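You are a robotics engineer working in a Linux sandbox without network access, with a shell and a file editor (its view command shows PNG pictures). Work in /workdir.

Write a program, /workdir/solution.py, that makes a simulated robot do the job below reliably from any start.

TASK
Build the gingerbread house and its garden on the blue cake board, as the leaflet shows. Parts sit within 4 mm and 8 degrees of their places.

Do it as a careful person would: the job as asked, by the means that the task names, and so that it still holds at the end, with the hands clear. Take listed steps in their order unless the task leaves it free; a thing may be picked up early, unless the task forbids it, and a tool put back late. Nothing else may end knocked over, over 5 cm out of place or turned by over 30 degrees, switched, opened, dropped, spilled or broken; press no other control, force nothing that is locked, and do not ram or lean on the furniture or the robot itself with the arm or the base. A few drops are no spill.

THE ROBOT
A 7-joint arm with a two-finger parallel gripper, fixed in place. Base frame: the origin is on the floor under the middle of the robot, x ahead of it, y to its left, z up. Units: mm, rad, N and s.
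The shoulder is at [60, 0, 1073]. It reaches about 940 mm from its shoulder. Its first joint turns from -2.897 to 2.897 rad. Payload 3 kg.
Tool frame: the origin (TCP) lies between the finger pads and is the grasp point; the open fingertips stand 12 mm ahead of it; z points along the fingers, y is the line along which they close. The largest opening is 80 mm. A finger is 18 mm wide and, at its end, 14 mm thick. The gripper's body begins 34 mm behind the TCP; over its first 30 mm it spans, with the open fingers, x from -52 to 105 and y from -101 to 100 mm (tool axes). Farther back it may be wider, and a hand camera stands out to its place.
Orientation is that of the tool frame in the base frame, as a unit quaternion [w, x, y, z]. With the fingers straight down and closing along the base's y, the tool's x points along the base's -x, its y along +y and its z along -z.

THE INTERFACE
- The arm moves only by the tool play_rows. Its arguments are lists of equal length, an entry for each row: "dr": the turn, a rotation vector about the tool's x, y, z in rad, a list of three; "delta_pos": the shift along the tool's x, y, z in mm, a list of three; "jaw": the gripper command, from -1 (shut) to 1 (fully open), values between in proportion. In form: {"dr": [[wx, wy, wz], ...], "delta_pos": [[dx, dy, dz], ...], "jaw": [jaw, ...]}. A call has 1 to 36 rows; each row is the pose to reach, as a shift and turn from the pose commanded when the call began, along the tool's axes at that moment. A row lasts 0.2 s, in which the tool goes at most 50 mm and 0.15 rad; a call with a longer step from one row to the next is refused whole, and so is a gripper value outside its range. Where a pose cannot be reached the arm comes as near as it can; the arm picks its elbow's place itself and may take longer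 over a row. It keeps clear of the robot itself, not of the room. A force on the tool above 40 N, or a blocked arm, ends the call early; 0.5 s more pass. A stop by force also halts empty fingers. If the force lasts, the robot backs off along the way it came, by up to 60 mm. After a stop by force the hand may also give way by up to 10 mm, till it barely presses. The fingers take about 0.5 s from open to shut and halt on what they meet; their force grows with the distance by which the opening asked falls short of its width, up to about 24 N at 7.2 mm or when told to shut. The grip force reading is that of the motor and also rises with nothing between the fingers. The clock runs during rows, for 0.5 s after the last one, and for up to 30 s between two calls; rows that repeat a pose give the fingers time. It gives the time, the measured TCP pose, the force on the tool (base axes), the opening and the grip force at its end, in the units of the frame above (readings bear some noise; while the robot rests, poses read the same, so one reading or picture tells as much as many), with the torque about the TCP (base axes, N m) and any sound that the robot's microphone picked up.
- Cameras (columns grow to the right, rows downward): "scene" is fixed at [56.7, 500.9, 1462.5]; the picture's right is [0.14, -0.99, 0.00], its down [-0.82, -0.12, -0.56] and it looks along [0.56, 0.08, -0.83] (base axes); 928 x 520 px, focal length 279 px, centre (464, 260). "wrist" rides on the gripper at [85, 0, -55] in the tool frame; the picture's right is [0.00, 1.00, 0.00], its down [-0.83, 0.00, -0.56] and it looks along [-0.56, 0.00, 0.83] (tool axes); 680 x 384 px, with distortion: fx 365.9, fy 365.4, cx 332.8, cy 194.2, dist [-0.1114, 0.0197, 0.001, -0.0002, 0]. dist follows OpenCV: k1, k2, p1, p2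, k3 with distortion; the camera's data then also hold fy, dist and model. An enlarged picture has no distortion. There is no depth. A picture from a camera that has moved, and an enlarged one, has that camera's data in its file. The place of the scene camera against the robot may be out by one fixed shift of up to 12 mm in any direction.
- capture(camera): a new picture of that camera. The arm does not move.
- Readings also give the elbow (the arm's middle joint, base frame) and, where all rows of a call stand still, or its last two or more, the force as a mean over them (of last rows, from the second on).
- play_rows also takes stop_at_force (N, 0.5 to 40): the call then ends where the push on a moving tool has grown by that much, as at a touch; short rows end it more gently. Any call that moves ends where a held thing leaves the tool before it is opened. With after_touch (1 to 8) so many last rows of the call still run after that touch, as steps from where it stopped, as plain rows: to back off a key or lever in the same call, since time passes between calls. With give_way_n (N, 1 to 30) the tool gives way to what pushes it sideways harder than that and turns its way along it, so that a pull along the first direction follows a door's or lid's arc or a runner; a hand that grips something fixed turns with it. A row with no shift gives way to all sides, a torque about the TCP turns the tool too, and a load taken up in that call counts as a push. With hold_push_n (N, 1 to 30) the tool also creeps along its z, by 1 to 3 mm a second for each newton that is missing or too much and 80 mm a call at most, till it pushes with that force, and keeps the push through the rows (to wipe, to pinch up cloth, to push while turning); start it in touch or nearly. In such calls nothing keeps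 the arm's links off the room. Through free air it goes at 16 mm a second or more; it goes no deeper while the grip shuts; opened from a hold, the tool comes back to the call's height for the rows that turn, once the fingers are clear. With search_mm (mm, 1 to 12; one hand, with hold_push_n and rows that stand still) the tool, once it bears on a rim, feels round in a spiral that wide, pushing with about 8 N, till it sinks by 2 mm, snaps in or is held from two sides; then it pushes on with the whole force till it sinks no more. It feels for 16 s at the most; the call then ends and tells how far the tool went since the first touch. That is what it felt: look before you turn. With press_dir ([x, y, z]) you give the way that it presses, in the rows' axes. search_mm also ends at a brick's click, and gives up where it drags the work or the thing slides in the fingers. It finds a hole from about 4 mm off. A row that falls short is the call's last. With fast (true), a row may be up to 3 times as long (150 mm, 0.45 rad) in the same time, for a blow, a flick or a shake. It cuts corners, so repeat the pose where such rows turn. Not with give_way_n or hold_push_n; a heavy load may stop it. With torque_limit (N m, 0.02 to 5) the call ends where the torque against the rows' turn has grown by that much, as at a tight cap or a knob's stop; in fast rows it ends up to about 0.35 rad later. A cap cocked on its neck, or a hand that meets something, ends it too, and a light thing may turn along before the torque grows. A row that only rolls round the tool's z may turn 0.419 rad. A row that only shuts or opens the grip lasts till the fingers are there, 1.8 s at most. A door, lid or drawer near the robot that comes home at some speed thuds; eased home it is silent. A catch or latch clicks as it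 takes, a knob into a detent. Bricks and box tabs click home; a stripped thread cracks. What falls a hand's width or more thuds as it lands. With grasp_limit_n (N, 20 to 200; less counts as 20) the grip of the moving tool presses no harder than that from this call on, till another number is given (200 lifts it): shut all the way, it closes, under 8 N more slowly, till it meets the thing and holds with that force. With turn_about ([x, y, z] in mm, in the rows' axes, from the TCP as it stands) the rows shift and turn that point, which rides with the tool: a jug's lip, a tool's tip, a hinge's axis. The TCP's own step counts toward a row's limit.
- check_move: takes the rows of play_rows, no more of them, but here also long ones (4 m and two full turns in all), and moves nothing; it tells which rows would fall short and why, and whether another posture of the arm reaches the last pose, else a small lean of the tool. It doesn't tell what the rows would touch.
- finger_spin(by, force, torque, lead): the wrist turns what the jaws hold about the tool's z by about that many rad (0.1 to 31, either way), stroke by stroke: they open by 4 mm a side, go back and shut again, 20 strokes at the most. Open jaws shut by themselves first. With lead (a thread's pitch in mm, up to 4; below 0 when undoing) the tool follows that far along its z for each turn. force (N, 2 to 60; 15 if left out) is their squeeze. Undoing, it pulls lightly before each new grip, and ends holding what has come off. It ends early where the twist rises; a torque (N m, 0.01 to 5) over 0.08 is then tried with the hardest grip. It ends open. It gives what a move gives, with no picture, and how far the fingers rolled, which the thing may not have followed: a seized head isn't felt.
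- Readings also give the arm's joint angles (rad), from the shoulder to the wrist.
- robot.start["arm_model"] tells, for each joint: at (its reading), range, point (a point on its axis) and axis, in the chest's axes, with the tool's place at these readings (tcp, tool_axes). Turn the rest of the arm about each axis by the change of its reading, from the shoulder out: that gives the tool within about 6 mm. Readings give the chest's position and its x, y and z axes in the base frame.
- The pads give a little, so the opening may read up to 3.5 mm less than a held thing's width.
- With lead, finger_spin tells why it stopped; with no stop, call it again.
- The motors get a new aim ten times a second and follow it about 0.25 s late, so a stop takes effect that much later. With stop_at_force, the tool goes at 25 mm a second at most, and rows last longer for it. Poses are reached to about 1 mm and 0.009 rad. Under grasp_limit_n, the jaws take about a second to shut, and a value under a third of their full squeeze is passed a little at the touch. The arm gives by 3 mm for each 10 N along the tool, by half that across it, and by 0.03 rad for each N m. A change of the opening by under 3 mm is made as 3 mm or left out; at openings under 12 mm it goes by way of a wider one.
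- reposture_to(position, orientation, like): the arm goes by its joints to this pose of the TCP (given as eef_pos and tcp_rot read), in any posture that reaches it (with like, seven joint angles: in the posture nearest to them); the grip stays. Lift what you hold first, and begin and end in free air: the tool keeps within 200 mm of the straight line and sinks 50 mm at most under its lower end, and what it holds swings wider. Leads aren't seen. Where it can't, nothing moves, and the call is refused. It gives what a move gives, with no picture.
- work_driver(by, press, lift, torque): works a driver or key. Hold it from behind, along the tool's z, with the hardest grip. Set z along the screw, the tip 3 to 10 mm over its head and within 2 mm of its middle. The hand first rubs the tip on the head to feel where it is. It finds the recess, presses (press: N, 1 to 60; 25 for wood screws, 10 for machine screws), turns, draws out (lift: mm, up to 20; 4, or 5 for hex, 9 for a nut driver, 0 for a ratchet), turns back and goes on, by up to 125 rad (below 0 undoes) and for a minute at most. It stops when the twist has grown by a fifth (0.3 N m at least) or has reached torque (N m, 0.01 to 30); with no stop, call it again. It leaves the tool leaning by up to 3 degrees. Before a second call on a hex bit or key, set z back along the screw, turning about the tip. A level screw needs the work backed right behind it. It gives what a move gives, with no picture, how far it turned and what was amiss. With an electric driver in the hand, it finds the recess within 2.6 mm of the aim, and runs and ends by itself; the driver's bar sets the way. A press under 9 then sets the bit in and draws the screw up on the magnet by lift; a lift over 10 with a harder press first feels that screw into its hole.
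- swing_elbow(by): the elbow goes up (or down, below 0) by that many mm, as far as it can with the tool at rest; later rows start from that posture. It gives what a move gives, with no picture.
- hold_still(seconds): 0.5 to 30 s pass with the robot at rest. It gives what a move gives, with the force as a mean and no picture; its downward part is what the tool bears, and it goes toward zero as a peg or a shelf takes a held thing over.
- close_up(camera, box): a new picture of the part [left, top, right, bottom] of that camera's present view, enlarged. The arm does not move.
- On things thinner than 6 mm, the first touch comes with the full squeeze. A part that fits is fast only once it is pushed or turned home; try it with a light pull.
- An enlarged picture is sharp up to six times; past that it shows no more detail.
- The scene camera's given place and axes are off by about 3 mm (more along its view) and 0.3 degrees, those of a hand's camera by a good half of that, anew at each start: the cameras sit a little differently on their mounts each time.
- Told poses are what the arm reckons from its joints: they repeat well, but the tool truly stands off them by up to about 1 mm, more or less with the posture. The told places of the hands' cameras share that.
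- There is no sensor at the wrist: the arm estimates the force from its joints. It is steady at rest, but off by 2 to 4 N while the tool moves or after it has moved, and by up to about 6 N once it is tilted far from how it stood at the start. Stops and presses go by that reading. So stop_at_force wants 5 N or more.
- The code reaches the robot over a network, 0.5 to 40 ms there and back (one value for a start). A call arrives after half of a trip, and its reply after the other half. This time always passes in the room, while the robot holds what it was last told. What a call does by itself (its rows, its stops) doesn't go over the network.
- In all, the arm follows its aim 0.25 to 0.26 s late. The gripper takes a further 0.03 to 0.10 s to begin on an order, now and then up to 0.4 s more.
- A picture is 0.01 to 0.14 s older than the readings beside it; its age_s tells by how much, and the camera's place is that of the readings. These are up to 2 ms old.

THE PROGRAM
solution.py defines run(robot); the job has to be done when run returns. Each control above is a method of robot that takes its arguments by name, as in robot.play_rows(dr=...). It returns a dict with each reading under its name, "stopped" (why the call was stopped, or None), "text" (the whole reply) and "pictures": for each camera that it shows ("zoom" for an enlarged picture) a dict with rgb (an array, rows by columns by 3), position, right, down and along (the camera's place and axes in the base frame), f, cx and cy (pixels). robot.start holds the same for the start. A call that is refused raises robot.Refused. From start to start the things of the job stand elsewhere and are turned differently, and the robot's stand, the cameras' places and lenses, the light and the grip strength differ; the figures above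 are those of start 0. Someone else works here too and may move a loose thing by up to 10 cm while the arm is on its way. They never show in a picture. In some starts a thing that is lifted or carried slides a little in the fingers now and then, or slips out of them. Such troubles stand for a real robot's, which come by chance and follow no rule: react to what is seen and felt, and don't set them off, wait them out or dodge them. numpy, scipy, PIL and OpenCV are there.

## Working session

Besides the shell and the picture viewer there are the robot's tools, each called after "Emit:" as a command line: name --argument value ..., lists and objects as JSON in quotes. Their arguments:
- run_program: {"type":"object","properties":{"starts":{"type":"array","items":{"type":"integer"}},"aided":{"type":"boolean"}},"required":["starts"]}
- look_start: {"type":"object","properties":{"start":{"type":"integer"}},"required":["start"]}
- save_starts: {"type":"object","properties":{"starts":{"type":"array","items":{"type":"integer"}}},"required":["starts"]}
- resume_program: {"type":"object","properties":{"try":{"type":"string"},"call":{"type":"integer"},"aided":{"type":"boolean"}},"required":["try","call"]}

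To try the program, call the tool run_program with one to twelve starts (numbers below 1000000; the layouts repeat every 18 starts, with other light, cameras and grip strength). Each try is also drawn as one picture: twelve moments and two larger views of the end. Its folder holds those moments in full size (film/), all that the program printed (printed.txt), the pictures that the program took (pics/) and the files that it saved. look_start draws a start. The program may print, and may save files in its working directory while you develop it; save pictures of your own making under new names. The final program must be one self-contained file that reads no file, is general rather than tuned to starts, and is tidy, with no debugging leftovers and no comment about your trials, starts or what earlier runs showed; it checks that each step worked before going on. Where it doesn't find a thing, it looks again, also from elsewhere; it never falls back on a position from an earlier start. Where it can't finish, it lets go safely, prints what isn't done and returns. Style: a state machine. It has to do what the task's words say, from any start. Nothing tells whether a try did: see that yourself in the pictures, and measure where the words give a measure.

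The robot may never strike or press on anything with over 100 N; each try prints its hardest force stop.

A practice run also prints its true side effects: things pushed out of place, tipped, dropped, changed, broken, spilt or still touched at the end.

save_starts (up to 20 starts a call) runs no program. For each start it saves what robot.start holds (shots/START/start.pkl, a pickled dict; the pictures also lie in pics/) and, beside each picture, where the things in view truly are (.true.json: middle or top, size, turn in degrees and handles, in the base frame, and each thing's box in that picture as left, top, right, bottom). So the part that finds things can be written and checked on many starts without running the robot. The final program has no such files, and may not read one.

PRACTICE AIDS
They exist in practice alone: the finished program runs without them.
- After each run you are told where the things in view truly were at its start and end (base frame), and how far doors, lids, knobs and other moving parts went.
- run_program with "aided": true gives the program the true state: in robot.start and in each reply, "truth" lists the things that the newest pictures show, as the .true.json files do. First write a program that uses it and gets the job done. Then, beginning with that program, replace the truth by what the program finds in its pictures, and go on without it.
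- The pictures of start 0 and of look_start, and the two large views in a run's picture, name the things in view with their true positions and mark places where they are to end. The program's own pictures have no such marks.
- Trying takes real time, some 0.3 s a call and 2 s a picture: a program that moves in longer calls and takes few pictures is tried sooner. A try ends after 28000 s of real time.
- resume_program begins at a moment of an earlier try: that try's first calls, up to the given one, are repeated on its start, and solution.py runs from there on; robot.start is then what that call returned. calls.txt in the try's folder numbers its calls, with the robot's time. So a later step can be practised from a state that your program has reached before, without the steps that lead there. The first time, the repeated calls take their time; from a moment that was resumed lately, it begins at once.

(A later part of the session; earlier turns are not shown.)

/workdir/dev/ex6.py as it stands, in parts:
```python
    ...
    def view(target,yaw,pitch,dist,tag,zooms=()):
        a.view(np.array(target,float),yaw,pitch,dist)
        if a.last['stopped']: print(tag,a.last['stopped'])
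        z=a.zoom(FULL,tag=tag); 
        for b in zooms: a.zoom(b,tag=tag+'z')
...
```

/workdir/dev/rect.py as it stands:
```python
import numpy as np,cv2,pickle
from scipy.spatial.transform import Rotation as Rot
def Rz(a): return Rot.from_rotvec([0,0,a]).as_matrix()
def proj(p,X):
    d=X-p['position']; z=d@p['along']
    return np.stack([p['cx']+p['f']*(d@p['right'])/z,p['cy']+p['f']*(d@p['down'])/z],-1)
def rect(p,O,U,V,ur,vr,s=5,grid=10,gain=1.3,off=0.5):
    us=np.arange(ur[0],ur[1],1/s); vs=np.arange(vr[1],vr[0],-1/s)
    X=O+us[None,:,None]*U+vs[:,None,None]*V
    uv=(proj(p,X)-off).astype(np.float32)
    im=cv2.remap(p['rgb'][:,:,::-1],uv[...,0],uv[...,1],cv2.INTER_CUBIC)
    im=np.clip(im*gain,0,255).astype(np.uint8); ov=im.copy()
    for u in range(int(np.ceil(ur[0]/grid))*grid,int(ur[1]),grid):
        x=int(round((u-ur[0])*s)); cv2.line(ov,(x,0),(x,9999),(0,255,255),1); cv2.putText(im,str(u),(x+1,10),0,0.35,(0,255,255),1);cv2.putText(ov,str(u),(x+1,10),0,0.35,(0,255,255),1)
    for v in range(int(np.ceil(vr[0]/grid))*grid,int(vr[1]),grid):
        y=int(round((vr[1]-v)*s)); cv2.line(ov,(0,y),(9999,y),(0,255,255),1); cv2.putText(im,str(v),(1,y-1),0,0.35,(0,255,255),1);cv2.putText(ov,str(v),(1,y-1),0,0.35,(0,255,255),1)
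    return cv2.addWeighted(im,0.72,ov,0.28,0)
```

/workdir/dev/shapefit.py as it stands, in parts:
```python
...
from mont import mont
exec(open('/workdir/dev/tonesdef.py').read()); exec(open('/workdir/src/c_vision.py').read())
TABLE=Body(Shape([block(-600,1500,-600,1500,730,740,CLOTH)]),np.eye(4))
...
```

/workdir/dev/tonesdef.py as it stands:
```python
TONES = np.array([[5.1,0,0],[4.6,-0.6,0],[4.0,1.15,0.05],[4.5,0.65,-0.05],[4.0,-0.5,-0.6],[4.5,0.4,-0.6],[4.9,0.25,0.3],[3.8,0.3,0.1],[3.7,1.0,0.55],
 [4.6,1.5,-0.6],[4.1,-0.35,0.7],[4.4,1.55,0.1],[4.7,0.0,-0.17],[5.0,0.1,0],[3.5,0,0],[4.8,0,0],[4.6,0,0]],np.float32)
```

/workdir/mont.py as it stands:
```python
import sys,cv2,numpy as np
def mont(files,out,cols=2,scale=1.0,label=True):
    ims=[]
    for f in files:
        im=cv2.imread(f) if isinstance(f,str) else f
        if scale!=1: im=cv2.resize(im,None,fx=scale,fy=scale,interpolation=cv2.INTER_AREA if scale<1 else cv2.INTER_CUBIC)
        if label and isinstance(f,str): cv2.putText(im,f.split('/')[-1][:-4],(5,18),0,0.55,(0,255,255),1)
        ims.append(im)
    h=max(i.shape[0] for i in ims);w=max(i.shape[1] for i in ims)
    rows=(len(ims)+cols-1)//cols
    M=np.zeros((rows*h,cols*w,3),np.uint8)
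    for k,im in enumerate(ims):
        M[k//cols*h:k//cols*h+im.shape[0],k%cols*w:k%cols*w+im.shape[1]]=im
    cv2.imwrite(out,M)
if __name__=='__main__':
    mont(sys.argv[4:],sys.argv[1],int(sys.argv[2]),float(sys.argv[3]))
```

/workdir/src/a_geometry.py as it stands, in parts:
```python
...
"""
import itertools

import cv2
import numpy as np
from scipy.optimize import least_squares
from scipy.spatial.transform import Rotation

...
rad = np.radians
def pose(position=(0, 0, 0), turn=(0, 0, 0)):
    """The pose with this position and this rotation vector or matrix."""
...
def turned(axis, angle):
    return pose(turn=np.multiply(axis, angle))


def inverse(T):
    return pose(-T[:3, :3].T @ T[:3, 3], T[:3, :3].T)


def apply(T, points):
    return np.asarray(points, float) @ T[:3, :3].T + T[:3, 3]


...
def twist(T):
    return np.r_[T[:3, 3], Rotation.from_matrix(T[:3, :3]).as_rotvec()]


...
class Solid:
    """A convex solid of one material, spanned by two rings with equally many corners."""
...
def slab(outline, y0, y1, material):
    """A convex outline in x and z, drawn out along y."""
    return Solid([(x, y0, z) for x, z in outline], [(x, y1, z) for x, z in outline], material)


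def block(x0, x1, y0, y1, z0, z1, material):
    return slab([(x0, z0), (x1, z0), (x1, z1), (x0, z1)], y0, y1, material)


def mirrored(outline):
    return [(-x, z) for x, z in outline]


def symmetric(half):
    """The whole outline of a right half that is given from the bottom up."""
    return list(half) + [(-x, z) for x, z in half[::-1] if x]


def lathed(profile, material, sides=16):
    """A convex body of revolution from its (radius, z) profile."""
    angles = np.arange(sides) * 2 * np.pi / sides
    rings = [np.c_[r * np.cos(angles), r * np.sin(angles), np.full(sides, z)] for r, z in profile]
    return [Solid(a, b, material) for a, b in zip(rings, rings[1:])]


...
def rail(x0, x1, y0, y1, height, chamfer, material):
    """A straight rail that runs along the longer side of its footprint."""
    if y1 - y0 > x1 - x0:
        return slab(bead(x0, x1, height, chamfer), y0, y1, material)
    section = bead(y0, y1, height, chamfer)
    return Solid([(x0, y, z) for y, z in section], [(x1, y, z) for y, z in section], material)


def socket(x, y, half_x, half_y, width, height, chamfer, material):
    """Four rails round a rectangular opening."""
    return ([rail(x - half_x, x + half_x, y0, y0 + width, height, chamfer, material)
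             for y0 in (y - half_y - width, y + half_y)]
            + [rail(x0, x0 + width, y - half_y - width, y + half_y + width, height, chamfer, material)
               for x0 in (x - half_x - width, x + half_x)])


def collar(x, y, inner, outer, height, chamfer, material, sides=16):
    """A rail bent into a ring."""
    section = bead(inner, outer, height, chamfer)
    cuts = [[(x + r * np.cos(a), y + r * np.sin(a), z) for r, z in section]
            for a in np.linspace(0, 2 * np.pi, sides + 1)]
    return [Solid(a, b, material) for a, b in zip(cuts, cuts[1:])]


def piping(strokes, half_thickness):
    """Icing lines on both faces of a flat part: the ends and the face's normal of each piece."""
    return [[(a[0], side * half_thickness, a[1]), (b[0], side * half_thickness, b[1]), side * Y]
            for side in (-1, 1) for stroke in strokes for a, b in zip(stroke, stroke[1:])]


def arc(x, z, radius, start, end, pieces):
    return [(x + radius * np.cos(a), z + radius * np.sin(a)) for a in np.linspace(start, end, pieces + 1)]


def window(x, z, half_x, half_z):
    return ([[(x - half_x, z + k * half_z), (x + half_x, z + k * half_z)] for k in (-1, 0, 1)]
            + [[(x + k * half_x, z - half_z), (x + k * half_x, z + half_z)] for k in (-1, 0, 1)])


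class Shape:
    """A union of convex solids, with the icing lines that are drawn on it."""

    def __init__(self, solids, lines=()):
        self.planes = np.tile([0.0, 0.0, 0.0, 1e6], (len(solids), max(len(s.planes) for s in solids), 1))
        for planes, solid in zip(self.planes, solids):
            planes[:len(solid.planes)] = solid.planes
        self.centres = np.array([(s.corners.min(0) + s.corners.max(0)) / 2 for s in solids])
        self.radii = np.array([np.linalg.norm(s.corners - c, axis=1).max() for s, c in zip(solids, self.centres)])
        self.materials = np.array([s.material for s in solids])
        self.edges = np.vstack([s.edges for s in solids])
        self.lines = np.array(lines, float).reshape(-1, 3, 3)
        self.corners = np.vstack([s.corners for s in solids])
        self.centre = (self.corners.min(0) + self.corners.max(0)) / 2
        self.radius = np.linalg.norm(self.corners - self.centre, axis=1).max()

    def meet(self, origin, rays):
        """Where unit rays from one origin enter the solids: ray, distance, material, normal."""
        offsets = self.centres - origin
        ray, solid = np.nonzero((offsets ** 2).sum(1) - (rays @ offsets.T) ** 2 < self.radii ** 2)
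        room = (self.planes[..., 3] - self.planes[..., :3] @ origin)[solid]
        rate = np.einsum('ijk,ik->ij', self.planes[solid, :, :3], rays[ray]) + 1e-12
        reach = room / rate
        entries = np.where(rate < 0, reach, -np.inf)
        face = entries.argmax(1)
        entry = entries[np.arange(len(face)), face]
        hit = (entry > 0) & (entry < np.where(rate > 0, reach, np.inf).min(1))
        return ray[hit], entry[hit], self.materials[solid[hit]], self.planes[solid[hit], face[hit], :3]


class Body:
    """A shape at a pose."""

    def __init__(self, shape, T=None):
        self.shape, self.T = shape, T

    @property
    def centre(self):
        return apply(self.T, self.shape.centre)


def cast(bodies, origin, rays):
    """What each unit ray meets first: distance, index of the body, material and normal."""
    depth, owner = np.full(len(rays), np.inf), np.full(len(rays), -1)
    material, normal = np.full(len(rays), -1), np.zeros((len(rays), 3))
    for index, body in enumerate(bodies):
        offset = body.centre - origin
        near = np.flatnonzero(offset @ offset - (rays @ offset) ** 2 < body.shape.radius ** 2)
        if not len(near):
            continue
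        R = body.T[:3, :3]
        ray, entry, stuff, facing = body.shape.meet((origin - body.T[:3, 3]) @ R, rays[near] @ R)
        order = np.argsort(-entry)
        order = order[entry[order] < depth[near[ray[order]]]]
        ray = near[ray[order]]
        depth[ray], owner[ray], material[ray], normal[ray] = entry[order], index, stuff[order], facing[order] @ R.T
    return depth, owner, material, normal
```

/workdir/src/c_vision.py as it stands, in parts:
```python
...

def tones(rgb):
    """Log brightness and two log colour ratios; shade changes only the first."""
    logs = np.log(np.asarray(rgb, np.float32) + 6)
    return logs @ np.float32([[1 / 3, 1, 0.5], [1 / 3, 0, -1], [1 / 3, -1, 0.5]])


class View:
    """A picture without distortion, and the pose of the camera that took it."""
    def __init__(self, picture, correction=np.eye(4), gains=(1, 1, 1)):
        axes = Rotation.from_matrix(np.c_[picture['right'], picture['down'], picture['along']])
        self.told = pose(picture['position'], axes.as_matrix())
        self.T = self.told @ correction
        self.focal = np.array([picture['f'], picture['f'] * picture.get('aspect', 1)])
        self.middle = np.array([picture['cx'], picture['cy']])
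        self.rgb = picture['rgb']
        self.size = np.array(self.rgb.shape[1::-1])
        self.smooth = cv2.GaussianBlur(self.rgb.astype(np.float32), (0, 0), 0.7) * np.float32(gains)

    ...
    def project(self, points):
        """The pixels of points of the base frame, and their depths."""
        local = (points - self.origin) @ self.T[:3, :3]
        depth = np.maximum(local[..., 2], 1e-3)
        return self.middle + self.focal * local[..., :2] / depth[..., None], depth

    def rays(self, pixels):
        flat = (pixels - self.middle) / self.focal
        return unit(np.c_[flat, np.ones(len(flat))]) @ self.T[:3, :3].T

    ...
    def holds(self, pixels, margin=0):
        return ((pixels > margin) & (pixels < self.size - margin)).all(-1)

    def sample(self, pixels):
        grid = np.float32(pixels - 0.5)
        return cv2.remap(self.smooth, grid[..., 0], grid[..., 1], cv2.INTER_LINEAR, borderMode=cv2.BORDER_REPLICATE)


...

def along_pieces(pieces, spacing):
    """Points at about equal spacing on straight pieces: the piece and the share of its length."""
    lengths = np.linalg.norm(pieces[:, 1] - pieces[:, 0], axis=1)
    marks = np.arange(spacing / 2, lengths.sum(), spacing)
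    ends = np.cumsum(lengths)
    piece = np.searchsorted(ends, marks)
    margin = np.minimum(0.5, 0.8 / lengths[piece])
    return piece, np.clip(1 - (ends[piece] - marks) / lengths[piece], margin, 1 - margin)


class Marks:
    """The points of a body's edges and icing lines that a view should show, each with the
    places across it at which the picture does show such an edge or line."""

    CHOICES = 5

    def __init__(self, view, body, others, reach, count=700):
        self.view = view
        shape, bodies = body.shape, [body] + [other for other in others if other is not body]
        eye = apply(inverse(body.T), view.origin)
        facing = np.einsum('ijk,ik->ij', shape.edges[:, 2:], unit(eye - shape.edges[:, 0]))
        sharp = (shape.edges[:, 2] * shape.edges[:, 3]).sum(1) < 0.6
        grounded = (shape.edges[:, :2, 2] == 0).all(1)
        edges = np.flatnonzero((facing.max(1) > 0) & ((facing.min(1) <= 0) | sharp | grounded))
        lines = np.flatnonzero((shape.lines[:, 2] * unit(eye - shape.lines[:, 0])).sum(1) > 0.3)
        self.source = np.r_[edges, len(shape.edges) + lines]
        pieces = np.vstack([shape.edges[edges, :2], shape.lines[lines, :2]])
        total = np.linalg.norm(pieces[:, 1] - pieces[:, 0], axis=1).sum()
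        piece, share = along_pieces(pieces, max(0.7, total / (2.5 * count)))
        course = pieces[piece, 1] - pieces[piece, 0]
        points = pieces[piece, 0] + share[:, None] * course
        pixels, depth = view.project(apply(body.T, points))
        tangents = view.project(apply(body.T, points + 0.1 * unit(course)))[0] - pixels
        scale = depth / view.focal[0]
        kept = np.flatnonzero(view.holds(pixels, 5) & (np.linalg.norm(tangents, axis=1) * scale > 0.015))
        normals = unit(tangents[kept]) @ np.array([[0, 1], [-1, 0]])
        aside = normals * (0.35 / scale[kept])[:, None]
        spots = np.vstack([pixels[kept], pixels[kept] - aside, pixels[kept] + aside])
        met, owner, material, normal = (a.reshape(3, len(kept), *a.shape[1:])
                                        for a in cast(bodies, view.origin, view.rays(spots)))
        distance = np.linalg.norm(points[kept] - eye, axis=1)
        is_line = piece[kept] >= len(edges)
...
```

View /workdir/m0.png

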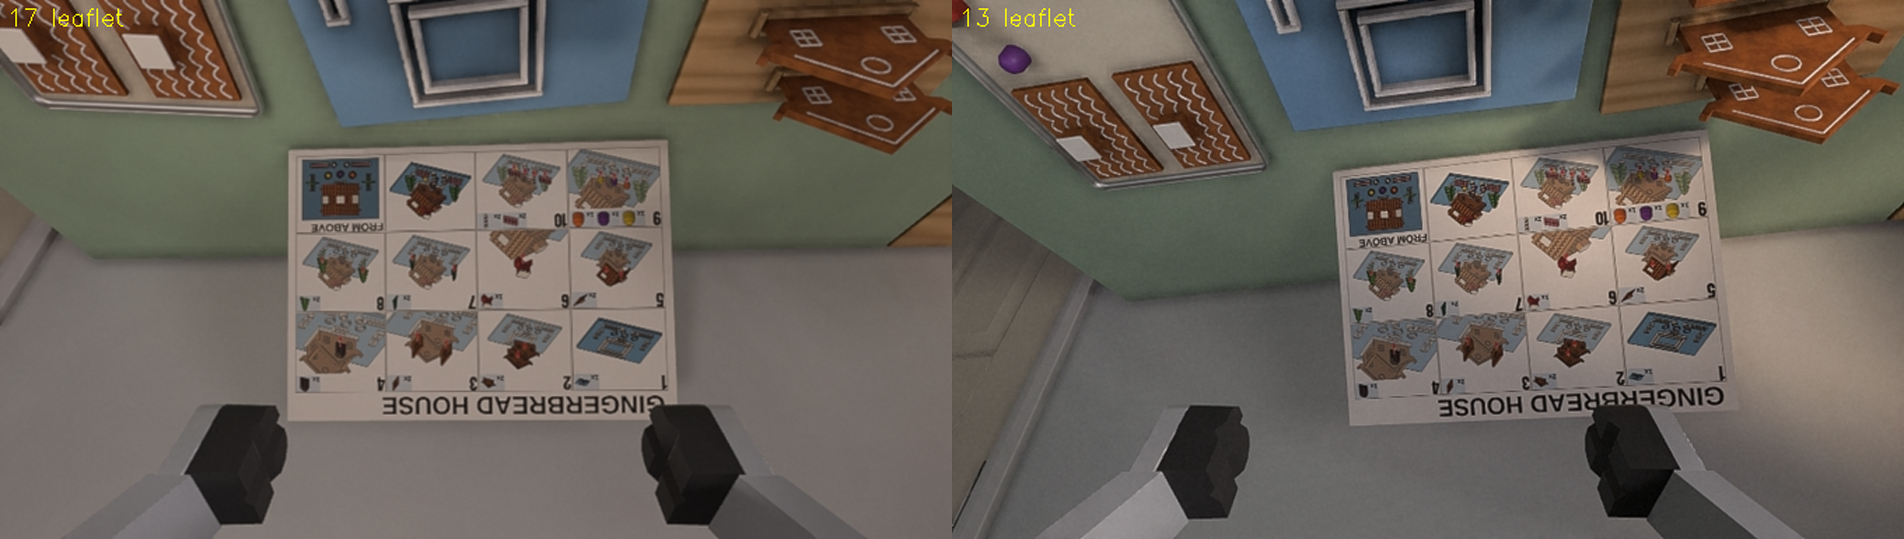

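View /workdir/m.png

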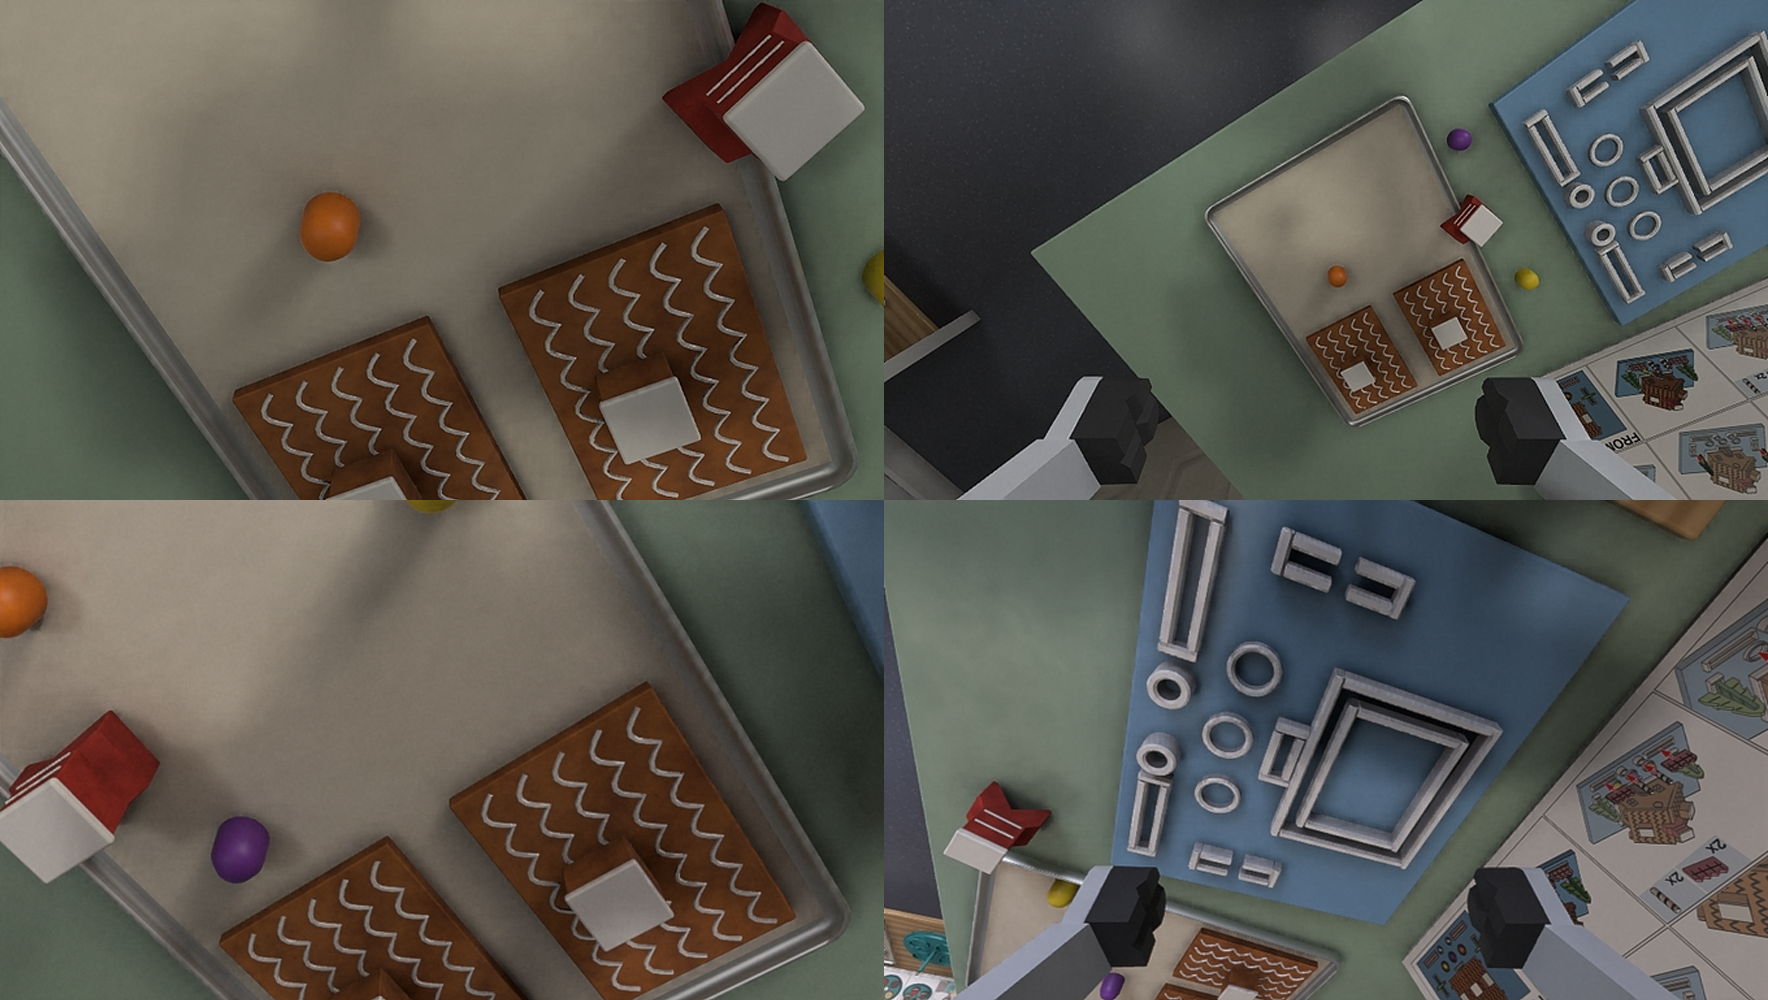

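```bash
cd /workdir; cat > /tmp/t2.py <<'E'
import sys; sys.path[:0]=['/workdir/dev']
from shapefit import *
from rect import rect,Rz
obs={17:[(289,150),(667,140),(288,421),(678,420)],13:[(382,172),(751,130),(398,425),(789,410)]}
ims=[]
for s,o in obs.items():
    L=pickle.load(open(f'data/s_{s}/log.pkl','rb')); p=[q for q in L if q['tag']=='leaflet'][0]; v=View(p); o=np.array(o)/1.4
    def P(x):
        T=pose((x[0],x[1],740),Z*x[2])@turned(X,-x[3]); return T,apply(T,[[x[4],0,0],[-x[4],0,0],[x[4],0,x[5]],[-x[4],0,x[5]]])
    r=least_squares(lambda x:(v.project(P(x)[1])[0]-o).ravel(),[600,550,-.8,.3,200,300]); print(s,r.x.round(2),np.degrees(r.x[2:4]),r.fun.round(1))
    T=P(r.x)[0]; ims.append(rect(p,T[:3,3],T[:3,0],T[:3,2],(-230,230),(-10,330),s=2,grid=20))
mont(ims,'m0.png',2,1)
L=pickle.load(open('runs/004_start4/log.pkl','rb')); corr=pickle.load(open('/tmp/corr4.pkl','rb'))
T=pose((645.2,282.1,744),Z*rad(-42.85)); ims=[]
for i,p in enumerate(L):
    v=View(p,corr); px,d=v.project(apply(T,[[-40,-58,6],[40,58,6],[40,-58,6],[-40,58,6]]))
    if v.holds(px).all() and d[0]/v.focal[0]<0.6:
        print(i,p['tag'],d[0]/v.focal[0]); q=dict(p,position=v.T[:3,3],right=v.T[:3,0],down=v.T[:3,1],along=v.T[:3,2])
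        ims.append(rect(q,apply(T,[0,0,6.3]),T[:3,0],T[:3,1],(-50,50),(-65,65),s=6,grid=10))
mont(ims[:3],'m.png',3,1)
E
python3 /tmp/t2.py
```

```text
17 [ 6.2823e+02  5.4672e+02 -7.8000e-01  5.2000e-01  2.1353e+02  3.0670e+02] [-44.83361955  29.96366039] [ 0.1  0.   0.1 -0.  -0.1  0.3 -0.1 -0.2]
13 [ 5.9573e+02  4.9172e+02 -8.2000e-01  4.9000e-01  2.0992e+02  3.0177e+02] [-47.22414525  27.86663891] [ 0.6  0.3  0.2 -0.3 -0.5  0.3 -0.3 -0.2]
29 roof 0.35393017616462374
36 roof 0.3119558034300957
43 roof 0.3305321607180361
```

View /workdir/m0.png

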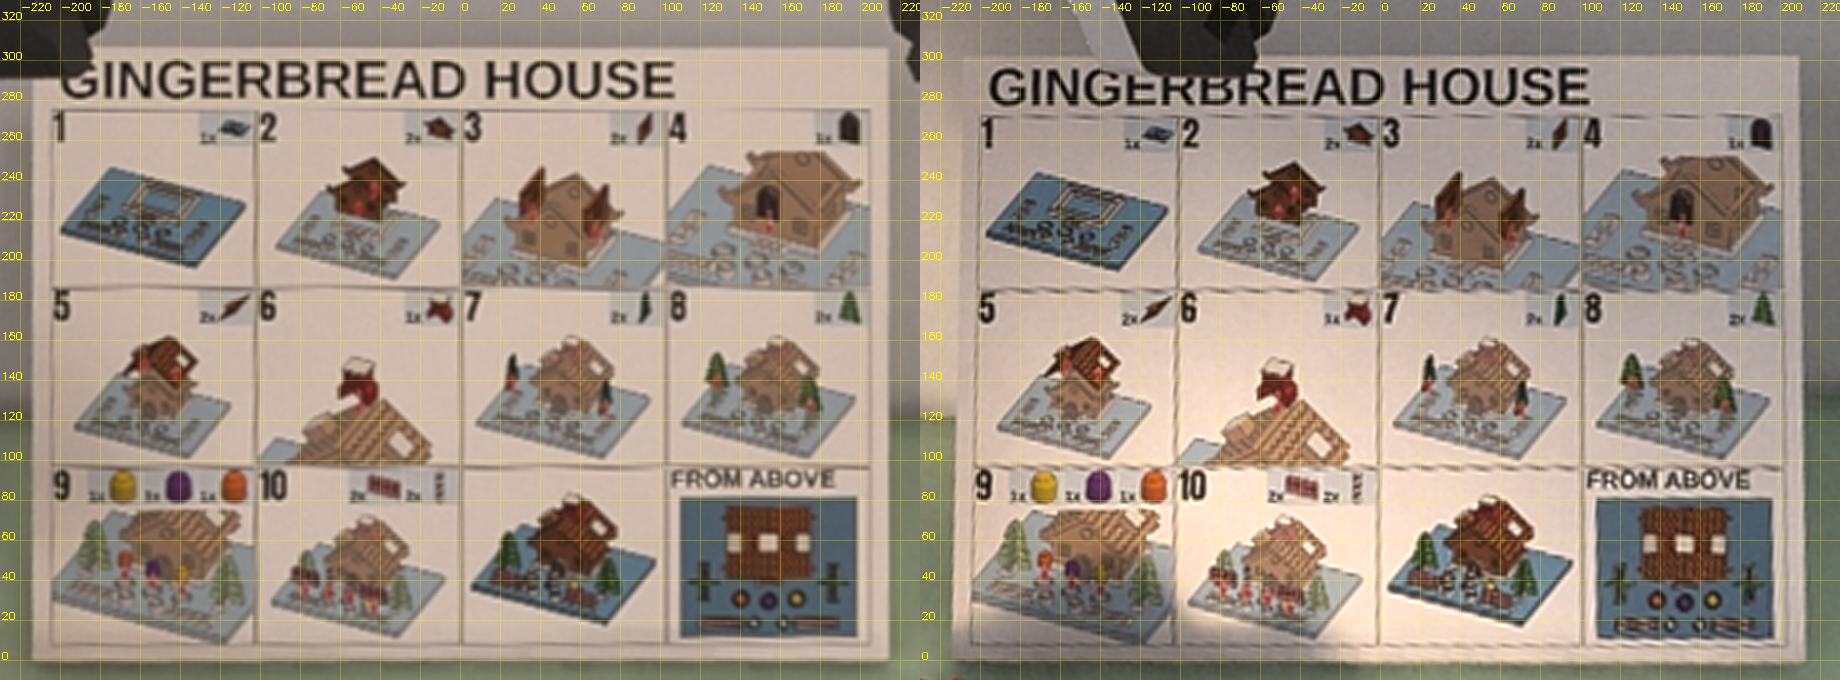

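View /workdir/m.png

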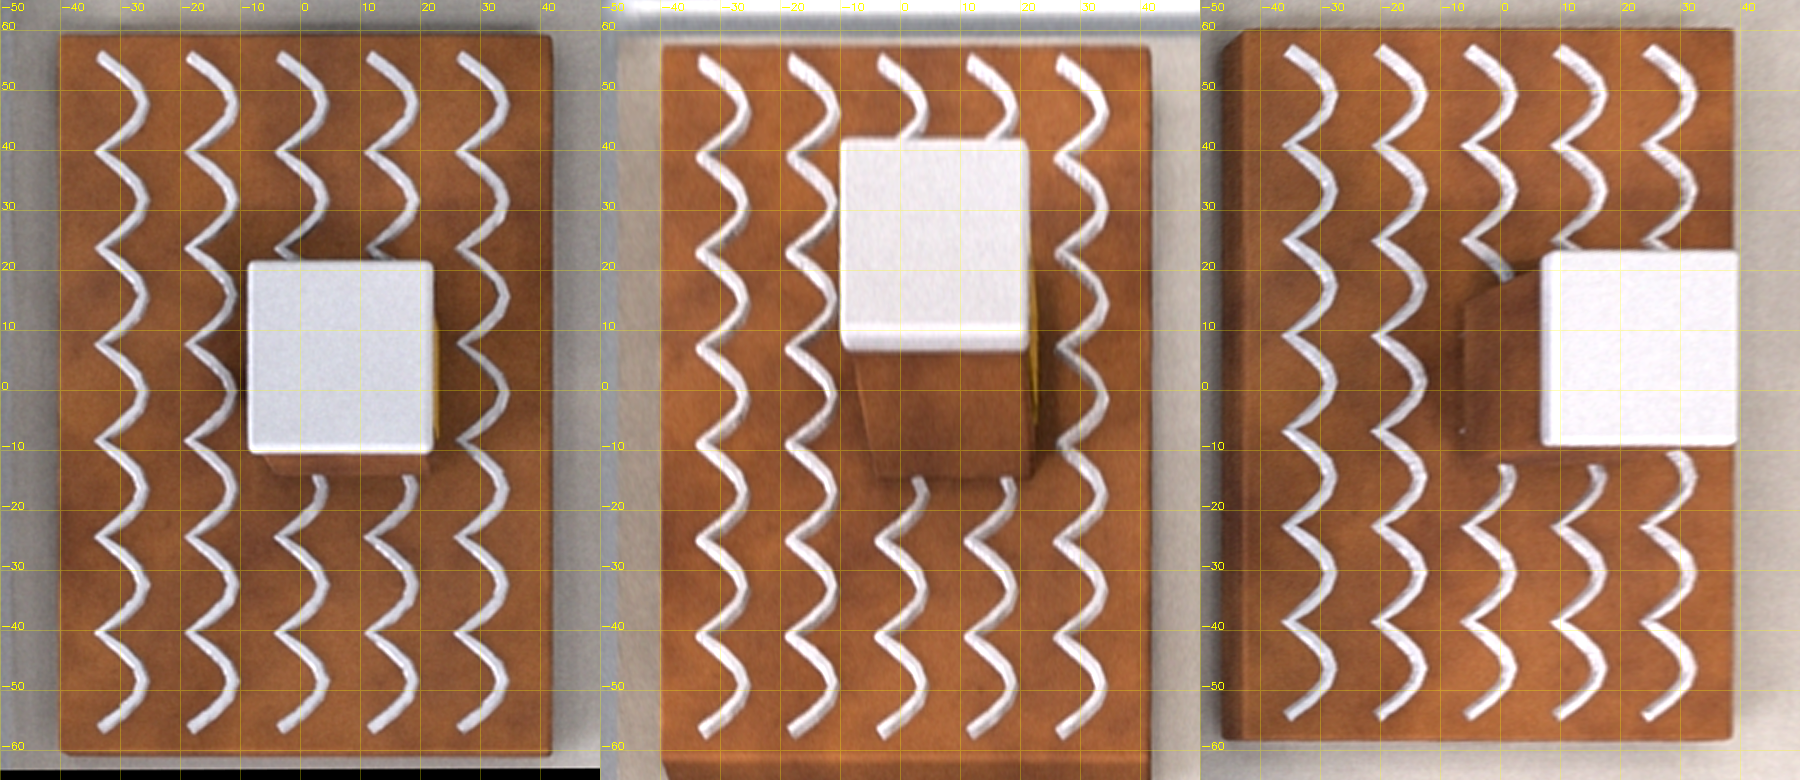

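```bash
cd /workdir; python3 - <<'E'
s=open('src/a_geometry.py').read()
old=s[s.index("class Shape:"):s.index("    def meet(")]
new='''def along_pieces(pieces, spacing):
    """Points at about equal spacing on straight pieces: the piece and the share of its length."""
    lengths = np.linalg.norm(pieces[:, 1] - pieces[:, 0], axis=1)
    marks = np.arange(spacing / 2, lengths.sum(), spacing)
    ends = np.cumsum(lengths)
    piece = np.searchsorted(ends, marks)
    margin = np.minimum(0.5, 0.8 / lengths[piece])
    return piece, np.clip(1 - (ends[piece] - marks) / lengths[piece], margin, 1 - margin)


class Shape:
    """A union of convex solids, with the icing lines that are drawn on it."""

    def __init__(self, solids, lines=()):
        self.planes = np.tile([0.0, 0.0, 0.0, 1e6], (len(solids), max(len(s.planes) for s in solids), 1))
        for planes, solid in zip(self.planes, solids):
            planes[:len(solid.planes)] = solid.planes
        self.centres = np.array([(s.corners.min(0) + s.corners.max(0)) / 2 for s in solids])
        self.radii = np.array([np.linalg.norm(s.corners - c, axis=1).max() for s, c in zip(solids, self.centres)])
        self.materials = np.array([s.material for s in solids])
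        self.edges = np.vstack([s.edges for s in solids])
        self.lines = np.array(lines, float).reshape(-1, 3, 3)
        self.corners = np.vstack([s.corners for s in solids])
        self.centre = (self.corners.min(0) + self.corners.max(0)) / 2
        self.radius = np.linalg.norm(self.corners - self.centre, axis=1).max()

    @functools.cached_property
    def wires(self):
        """Points all along the edges."""
        piece, share = along_pieces(self.edges, 3.0)
        starts, ends = self.edges[piece, 0], self.edges[piece, 1]
        points = np.vstack([self.corners, starts + share[:, None] * (ends - starts)])
        return points[np.unique(np.round(points / 1.5), axis=0, return_index=True)[1]]

    def distance(self, points, limit):
        """How near the points come to the solids, up to the limit; below 0 is inside."""
        points = points[np.linalg.norm(points - self.centre, axis=1) < self.radius + limit]
        point, solid = np.nonzero(cdist(points, self.centres) < self.radii + limit)
        outside = np.einsum('ijk,ik->ij', self.planes[solid, :, :3], points[point]) - self.planes[solid, :, 3]
        return outside.max(1).min(initial=limit)

'''
s=s.replace(old,new)
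s=s.replace("import itertools\n","import functools\nimport itertools\n").replace("from scipy.optimize import least_squares\n","from scipy.spatial.distance import cdist\n")
old=s[s.index("class Body:"):s.index("def cast(")]
new='''class Body:
    """A shape at a pose. A body that stands on a carrier goes along when that is moved."""

    def __init__(self, shape, T, carrier=None):
        self.shape = shape
        self.put(T, carrier)

    def put(self, T, carrier):
        self.carrier = carrier
        self.T = T

    @property
    def T(self):
        return self.carrier.T @ self.local if self.carrier else self.local

    @T.setter
    def T(self, T):
        self.local = inverse(self.carrier.T) @ T if self.carrier else T

    @property
    def centre(self):
        return apply(self.T, self.shape.centre)


def clearance(body, others, limit):
    """The narrowest gap between a body and the others, up to the limit."""
    least, centre, back = limit, body.centre, inverse(body.T)
    for other in others:
        if np.linalg.norm(other.centre - centre) < body.shape.radius + other.shape.radius + limit:
            T = back @ other.T
            least = min(least, body.shape.distance(apply(T, other.shape.wires), limit),
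                        other.shape.distance(apply(inverse(T), body.shape.corners), limit))
    return least


'''
s=s.replace(old,new)
s=s.replace("""        R = body.T[:3, :3]
        ray, entry, stuff, facing = body.shape.meet((origin - body.T[:3, 3]) @ R, rays[near] @ R)""","""        R = body.T[:3, :3]
        ray, entry, stuff, facing = body.shape.meet(apply(inverse(body.T), origin), rays[near] @ R)""")
open('src/a_geometry.py','w').write(s)
E
cat > src/b_shapes.py <<'E'

# ------------------------------------------------------------------------------ the kit
# A part's origin is the middle of its foot; x runs along it and y through it.

(WHITE, BLUE, GINGER, WOOD, DARK_GREEN, PALE_GREEN, PINK, CHOCOLATE, RED, YELLOW, PURPLE, ORANGE,
 CLOTH, CREAM, BLACK, STEEL) = range(16)

TABLE_TOP = 740.0
PLATE_TOP = TABLE_TOP + 10      # the faces of the board and of the rack
TRAY_FLOOR = TABLE_TOP + 4
HOUSE_Y = 40.55                 # the middle of the house on the board
ROOF_PITCH = rad(37.9)
EAVE = (66.16, 52.63)           # where a gable's slope meets its hook


def board_shape():
    chamfer, solids = (1.35, 2.1), [block(-145, 145, -115, 115, -10, 0, BLUE)]
    solids += socket(0, HOUSE_Y, 55.87, 45.83, 6, 11.9, chamfer, WHITE)
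    solids += socket(0, HOUSE_Y, 42.02, 31.94, 6, 11.9, chamfer, WHITE)
    solids += socket(0, -21.53, 15.96, 3.94, 6, 8.8, chamfer, WHITE)
    for side in (-1, 1):
        x, y = side * 107.9, -24.97
        solids += [rail(x - 9.43, x + 9.43, y0, y0 + 6, 9.8, chamfer, WHITE) for y0 in (y - 33.03, y + 27.03)]
        solids += [rail(x0, x0 + 6, y0, y0 + 22.35, 9.8, chamfer, WHITE)
                   for x0 in (x - 9.43, x + 3.43) for y0 in (y - 27.03, y + 4.68)]
        solids += socket(side * 78.65, -92.54, 31.05, 3.93, 6, 8.8, chamfer, WHITE)
        solids += collar(side * 24.19, -92.55, 6.5, 11.63, 14.85, (1.95, 2.15), WHITE)
    for x, y in ((-46.35, -52.27), (0, -56.32), (46.35, -52.27)):
        solids += collar(x, y, 11.02, 15.11, 6, (1.2, 1.65), WHITE)
    return Shape(solids)


def gable_shape():
    hook = [(66.44, 43.15), (76.62, 55.86), (71.46, 59.65), EAVE]
    outlines = [symmetric([(54.6, 0), (54.6, 40.5)]), symmetric([(54.6, 40.5), hook[0], EAVE, (0, 104.1)]),
                hook, mirrored(hook)]
    strokes = [[(-52.35, 57.81), (0, 98.93), (52.35, 57.81)], arc(0, 74.17, 9.04, 0, 2 * np.pi, 12),
               *window(-34.84, 35.4, 7.93, 9.91), *window(34.84, 35.4, 7.93, 9.91)]
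    return Shape([slab(outline, -3.5, 3.5, GINGER) for outline in outlines], piping(strokes, 3.9))


def wall_shape():
    return Shape([block(-36.9, 36.9, -3.5, 3.5, 0, 57.3, GINGER)], piping(window(0, 31, 13, 9.85), 3.6))


def door_shape():
    outline = [(-14.64, 0), (14.64, 0)] + arc(0, 31.23, 14.64, 0, np.pi, 8)
    strokes = [arc(0, 30.9, 10.94, 0, np.pi, 6), [(0, 10), (0, 35)]]
    return Shape([slab(outline, -3.5, 3.5, CHOCOLATE)], piping(strokes, 3.35))


def roof_shape():
    """A roof panel, lying flat; its x points to the eave."""
    solids = [block(-41.2, 41.2, -59.85, 59.85, 0, 5.8, GINGER), block(-4.1, 20.7, -13.8, 13.8, 5.8, 24.2, GINGER),
              block(-6.2, 22.8, -15.15, 15.15, 24.2, 26, WHITE)]
    rows = [[(x + 7 * abs(np.sin(np.pi * k / 4)), 4 * k - 56, 6.3) for k in range(29)]
            for x in np.arange(-33.5, 30, 15)]
    return Shape(solids, [(a, b, Z) for row in rows for a, b in zip(row, row[1:])])


def chimney_shape():
    leg = [(0, 11.7), (20.8, 0), (20.8, 15.4), (13.76, 21), (0, 21)]
    solids = [slab(outline, -12.7, 12.7, RED)
              for outline in (leg, mirrored(leg), symmetric([(13.76, 21), (13.76, 41.85)]))]
    return Shape(solids + [block(-14.94, 14.94, -13.79, 13.79, 41.85, 44.2, WHITE)],
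                 piping([[(-11, z), (11, z)] for z in (27, 34)], 13))


def tree_shape(whole, halves, material):
    """A slotted tree, from the outlines of its whole tiers and of the right halves of its slit ones."""
    outlines = [symmetric(half) for half in whole] + halves + [mirrored(half) for half in halves]
    strokes = [[(side * 7.1, z), (side * x, z - 3)] for side in (-1, 1)
               for x, z in ((22, 16.5), (18, 33.3), (14, 52.7))]
    return Shape([slab(outline, -3, 3, material) for outline in outlines], piping(strokes, 2.9))


def dark_tree_shape():
    return tree_shape([[(25.9, 0), (25.9, 10), (16.7, 27.7)], [(21.6, 27.7), (19, 33)]],
                      [[(3.63, 33), (19, 33), (11.9, 47.7), (3.63, 47.7)],
                       [(3.63, 47.7), (16.7, 47.7), (9.4, 68.7), (3.63, 68.7)]], DARK_GREEN)


def pale_tree_shape():
    return tree_shape([[(18.1, 35), (11.9, 47.7)], [(16.7, 47.7), (9.4, 68.7), (2.3, 76.9)]],
                      [[(3.63, 0), (25.9, 0), (25.9, 10), (16.7, 27.7), (3.63, 27.7)],
                       [(3.63, 27.7), (21.6, 27.7), (18.1, 35), (3.63, 35)]], PALE_GREEN)


def gumdrop_shape(material):
    return Shape(lathed([(9.95, 0), (9.7, 10.5), (9, 14.5), (5.8, 19.7)], material))


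def fence_shape():
    half = 29.83 / 4
    pickets = half * np.array([-3, -1, 1, 3])
    solids = [slab([(x - half, 0), (x + half, 0), (x + half, 29.2), (x, 33.7), (x - half, 29.2)], -3.5, 3.5, PINK)
              for x in pickets]
    return Shape(solids, piping([[(-27, 19.6), (27, 19.6)]] + [[(x, 9), (x, 29)] for x in pickets], 4))


def stick_shape():
    return Shape(lathed([(6, 0), (6, 55)], WHITE))


# The rack's slots, from the door's: for each kind of part their half length, half width and places.
RACK_SLOTS = {
    'gable': (56.9, 5.3, [(-68, 212), (-108, 265)]),
    'wall': (38.9, 5.3, [(-32, 159), (-144, 159)]),
    'door': (16.9, 5.3, [(0, 0)]),
    'dark tree': (27.9, 4.8, [(-78, 53), (-168, 53)]),
    'pale tree': (27.9, 4.8, [(-78, 106), (-168, 106)]),
    'fence': (31.9, 5.3, [(-78, 0), (-168, 0)]),
    'candy stick': (7, 7, [(0, 53), (0, 106)]),
}


def rack_shape():
    solids = [block(-211.7, 35.9, -23.65, 293.2, -10, 0, WOOD)]
    for half_x, half_y, places in RACK_SLOTS.values():
        for x, y in places:
            solids += (collar(x, y, half_x, 11.8, 12.8, (1.3, 2), WOOD, 12) if half_x == half_y
                       else socket(x, y, half_x, half_y, 4.85, 9.4, (1.3, 2), WOOD))
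    return Shape(solids)


def tray_shape():
    return Shape([block(-114, 114, -159, 159, 0, 4, CREAM)] + socket(0, 0, 109, 154, 6, 12, (1, 1), STEEL))


def leaflet_shape():
    """The sheet leans back from its foot; the blue plan is printed in its lower right corner."""
    lean = turned(X, -rad(29))

    def sheet(x0, x1, z0, z1, y, material):
        faces = [apply(lean, [(x0, at, z0), (x1, at, z0), (x1, at, z1), (x0, at, z1)]) for at in (y, 3)]
        return Solid(*faces, material)
    return Shape([sheet(-211, 211, 0, 303, 0, WHITE), sheet(107, 195, 11, 80, -0.1, BLUE)])


@functools.cache
def hand_shape(opening):
    """The gripper with its camera and the wrist, in the tool frame."""
    def ring(half_x, y0, y1, z):
        return [(-half_x, y0, z), (half_x, y0, z), (half_x, y1, z), (-half_x, y1, z)]

    solids = [Solid(ring(19, -101, 101, -34), ring(26, -101, 101, -70), STEEL),
              block(-31, 31, -101, 101, -110, -70, STEEL), block(-52, -28, -26, 26, -82, -46, STEEL),
              block(-46, 46, -88, 46, -152, -100, STEEL), block(-62, 62, -62, 62, -290, -152, STEEL),
              slab([(95, -50), (111, -69), (91, -84), (77, -64)], -13, 13, BLACK),
              slab([(30, -88), (80, -66), (88, -80), (30, -102)], -6, 6, BLACK)]
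    for side in (-1, 1):
        y = side * (opening / 2 + np.array([0, 10, 14.5, 6, 15, 26]))
        solids += [Solid(ring(9, y[0], y[1], 12), ring(9, y[0], y[1], -6), BLACK),
                   Solid(ring(9, y[1], y[2], 12), ring(9, y[1], y[2], -6), STEEL),
                   Solid(ring(9, y[3], y[2], -6), ring(10.5, y[4], y[5], -24), STEEL),
                   Solid(ring(10.5, y[4], y[5], -24), ring(10.5, y[4], y[5], -34), STEEL)]
    return Shape(solids)

E
cat > dev/lib.py <<'E'
import sys,pickle,time,glob; sys.path[:0]=['/workdir']
from mont import mont
import importlib.util
def build(files=None):
    fs=sorted(glob.glob('/workdir/src/*.py')) if files is None else files
    return '\n'.join(open(f).read() for f in fs)
for f in sorted(glob.glob('/workdir/src/*.py')): exec(compile(open(f).read(),f,'exec'))
def rT(T): t=twist(T); return np.r_[np.round(t[:3],1),np.round(np.degrees(t[3:]),1)].tolist()
def load(s):
    L=pickle.load(open(f'/workdir/data/s_{s}/log.pkl','rb')); D={p['tag']:p for p in L}; return D,L[0]['truth']
def overlay(view,bodies,others=(),s=1,gain=1.2):
    im=cv2.resize(np.clip(view.rgb[:,:,::-1]*gain,0,255).astype(np.uint8),None,fx=s,fy=s)
    for b in bodies:
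        m=Marks(view,b,list(bodies)+list(others),2)
        for i,p in enumerate(m.pixels):
            good=(m.qualities[i]*(np.abs(m.offsets[i])<max(0.6,m.scale[i]))).max()>0.3
            cv2.circle(im,tuple(np.round((p*s-0.5)*16).astype(int)),12,((0,255,0) if m.weights[i]>.5 else (255,255,0)) if good else (0,0,255),-1,cv2.LINE_AA,4)
    return im
E
python3 - <<'E'
s=open('/workdir/src/c_vision.py').read()
a=s.index("def along_pieces"); b=s.index("class Marks")
s=s[:a]+s[b:]
s=s.replace("self.focal = np.array([picture['f'], picture['f'] * picture.get('aspect', 1)])","self.focal = picture['f']").replace("depth / view.focal[0]","depth / view.focal")
s=s.replace("def tones(rgb):",open('/workdir/dev/tonesdef.py').read()+"\n\n\ndef tones(rgb):")
open('/workdir/src/c_vision.py','w').write(s)
E
cat > /tmp/t3.py <<'E'
import sys; sys.path[:0]=['/workdir/dev']
from lib import *
# colour statistics from true poses
SH=dict(gable=gable_shape(),wall=wall_shape(),door=door_shape(),roof=roof_shape(),dark=dark_tree_shape(),pale=pale_tree_shape(),fence=fence_shape(),stick=stick_shape(),board=board_shape())
RK=rack_shape(); names='WHITE BLUE GINGER WOOD DARK PALE PINK CHOC RED YELLOW PURPLE ORANGE CLOTH CREAM BLACK STEEL'.split()
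res={}
for s in range(18):
    D,tr=load(s); B=[]
    for t in tr:
        k=[k for k in SH if k in t['name'].split()][0]; T=pose((*t['centre'][:2],t['foot_top_z'][0]+(10 if k=='board' else 0)),Z*rad(t['yaw'])); B.append(Body(SH[k],T))
        if k=='door': B.append(Body(RK,T))
    B.append(Body(hand_shape(80),np.eye(4))); acc={}
    for tag in ('board0','board1','board2','rack0','rack1','tray0'):
        v=View(D[tag]); B[-1].T=pose(D[tag]['p'],D[tag]['R'])
        g=np.mgrid[2:680:3,2:384:3].astype(float); px=g.reshape(2,-1).T
        d,o,m,n=cast(B,v.origin,v.rays(px)); M=m.reshape(g.shape[1:]); t=tones(v.sample(g.transpose(1,2,0)))
        for k in set(m)-{-1}:
            e=cv2.erode((M==k).astype(np.uint8),np.ones((3,3)))>0
            acc.setdefault(k,[]).append(t[e])
    res[s]={k:np.vstack(a) for k,a in acc.items()}
np.set_printoptions(precision=2,suppress=True,linewidth=200)
pickle.dump(res,open('/tmp/tones.pkl','wb'))
for k in sorted(res[0]):
    med=np.array([np.median(res[s][k],0) for s in res]); w=np.array([np.median(res[s][0],0) for s in res])
    rel=med-w; allv=np.vstack([res[s][k]-w[s] for s in res])
    print(names[k],'raw',med.mean(0),med.std(0),'rel',rel.mean(0),rel.std(0),'px 10/90',np.percentile(allv,10,0),np.percentile(allv,90,0))
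E
python3 /tmp/t3.py
```

```text
WHITE raw [4.69 0.   0.01] [0.1  0.05 0.01] rel [0. 0. 0.] [0. 0. 0.] px 10/90 [-0.59 -0.1  -0.01] [0.36 0.05 0.01]
BLUE raw [ 4.55 -0.41 -0.03] [0.1  0.05 0.01] rel [-0.14 -0.42 -0.04] [0.08 0.02 0.  ] px 10/90 [-0.41 -0.46 -0.05] [ 0.1  -0.36 -0.03]
GINGER raw [4.05 0.96 0.  ] [0.11 0.07 0.02] rel [-0.65  0.96 -0.01] [0.09 0.04 0.01] px 10/90 [-1.08  0.28 -0.05] [-0.1   1.14  0.03]
WOOD raw [ 4.3   0.57 -0.05] [0.1  0.04 0.01] rel [-0.39  0.56 -0.06] [0.1  0.02 0.  ] px 10/90 [-0.86  0.48 -0.08] [-0.11  0.67 -0.04]
DARK raw [ 3.73 -0.06 -0.4 ] [0.13 0.08 0.04] rel [-0.97 -0.06 -0.41] [0.12 0.05 0.04] px 10/90 [-1.33 -0.18 -0.58] [-0.37  0.07 -0.13]
PALE raw [ 4.16  0.37 -0.5 ] [0.14 0.07 0.02] rel [-0.53  0.37 -0.51] [0.14 0.04 0.02] px 10/90 [-0.79  0.2  -0.56] [-0.28  0.44 -0.28]
PINK raw [4.4  0.4  0.23] [0.17 0.06 0.02] rel [-0.29  0.39  0.23] [0.15 0.02 0.01] px 10/90 [-1.    0.31  0.09] [0.06 0.52 0.26]
CHOC raw [3.62 0.48 0.03] [0.12 0.08 0.02] rel [-1.07  0.48  0.02] [0.11 0.06 0.02] px 10/90 [-1.52  0.24 -0.04] [-0.62  0.71  0.08]
BLACK raw [3.67 0.   0.01] [0.1  0.06 0.02] rel [-1.02 -0.   -0.  ] [0.1  0.02 0.  ] px 10/90 [-1.34 -0.06 -0.04] [-0.63  0.07  0.02]
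STEEL raw [ 4.77 -0.03  0.01] [0.1  0.05 0.01] rel [ 0.08 -0.03 -0.  ] [0.11 0.01 0.  ] px 10/90 [-0.39 -0.08 -0.02] [0.38 0.03 0.01]
```

```bash
cd /workdir; cat > /tmp/t4.py <<'E'
import sys; sys.path[:0]=['/workdir/dev']
from lib import *
res=pickle.load(open('/tmp/tones.pkl','rb')); H=np.zeros((220,300)); C=np.zeros((220,300,3)); Bq=np.zeros((220,300))
for s in range(18):
    D,tr=load(s); w=np.median(res[s][0],0)
    for tag in ('tray0z','tray0'):
        v=View(D[tag]); t=(tones(v.smooth)-w).reshape(-1,3); i=((t[:,2]+1)*100).astype(int).clip(0,219); j=((t[:,1]+1)*100).astype(int).clip(0,299)
        np.add.at(H,(i,j),1); np.add.at(C,(i,j),v.rgb.reshape(-1,3)); np.add.at(Bq,(i,j),t[:,0])
im=(C/np.maximum(H,1)[...,None])[...,::-1]; im=im/np.maximum(im.max(2,keepdims=True),1)*255*np.clip(np.log1p(H)/7,0,1)[...,None]
im=cv2.resize(im.astype(np.uint8),None,fx=4,fy=4,interpolation=0)
for k in range(0,300,25): cv2.putText(im,'%.2f'%(k/100-1),(k*4,12),0,.4,(255,255,255)); cv2.line(im,(k*4,0),(k*4,999),(60,60,60))
for k in range(0,220,25): cv2.putText(im,'%.2f'%(k/100-1),(0,k*4),0,.4,(255,255,255)); cv2.line(im,(0,k*4),(1200,k*4),(60,60,60))
cv2.imwrite('m.png',im)
G=cv2.GaussianBlur(H,(0,0),3); pk=(G==cv2.dilate(G,np.ones((9,9))))&(G>8)
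for i,j in zip(*np.nonzero(pk)): print('%.2f %.2f %.2f'%(Bq[i-2:i+3,j-2:j+3].sum()/H[i-2:i+3,j-2:j+3].sum(),j/100-1,i/100-1),int(G[i,j]))
E
python3 /tmp/t4.py
```

```text
-0.26 1.48 -0.61 62
-0.27 0.61 -0.20 11
-0.42 1.58 -0.18 59
-0.08 0.02 -0.14 28876
-0.07 -0.42 -0.05 5298
0.16 0.15 -0.03 37839
-0.69 1.01 -0.03 4670
-0.84 1.16 0.42 173
-0.41 -0.20 0.65 98
```

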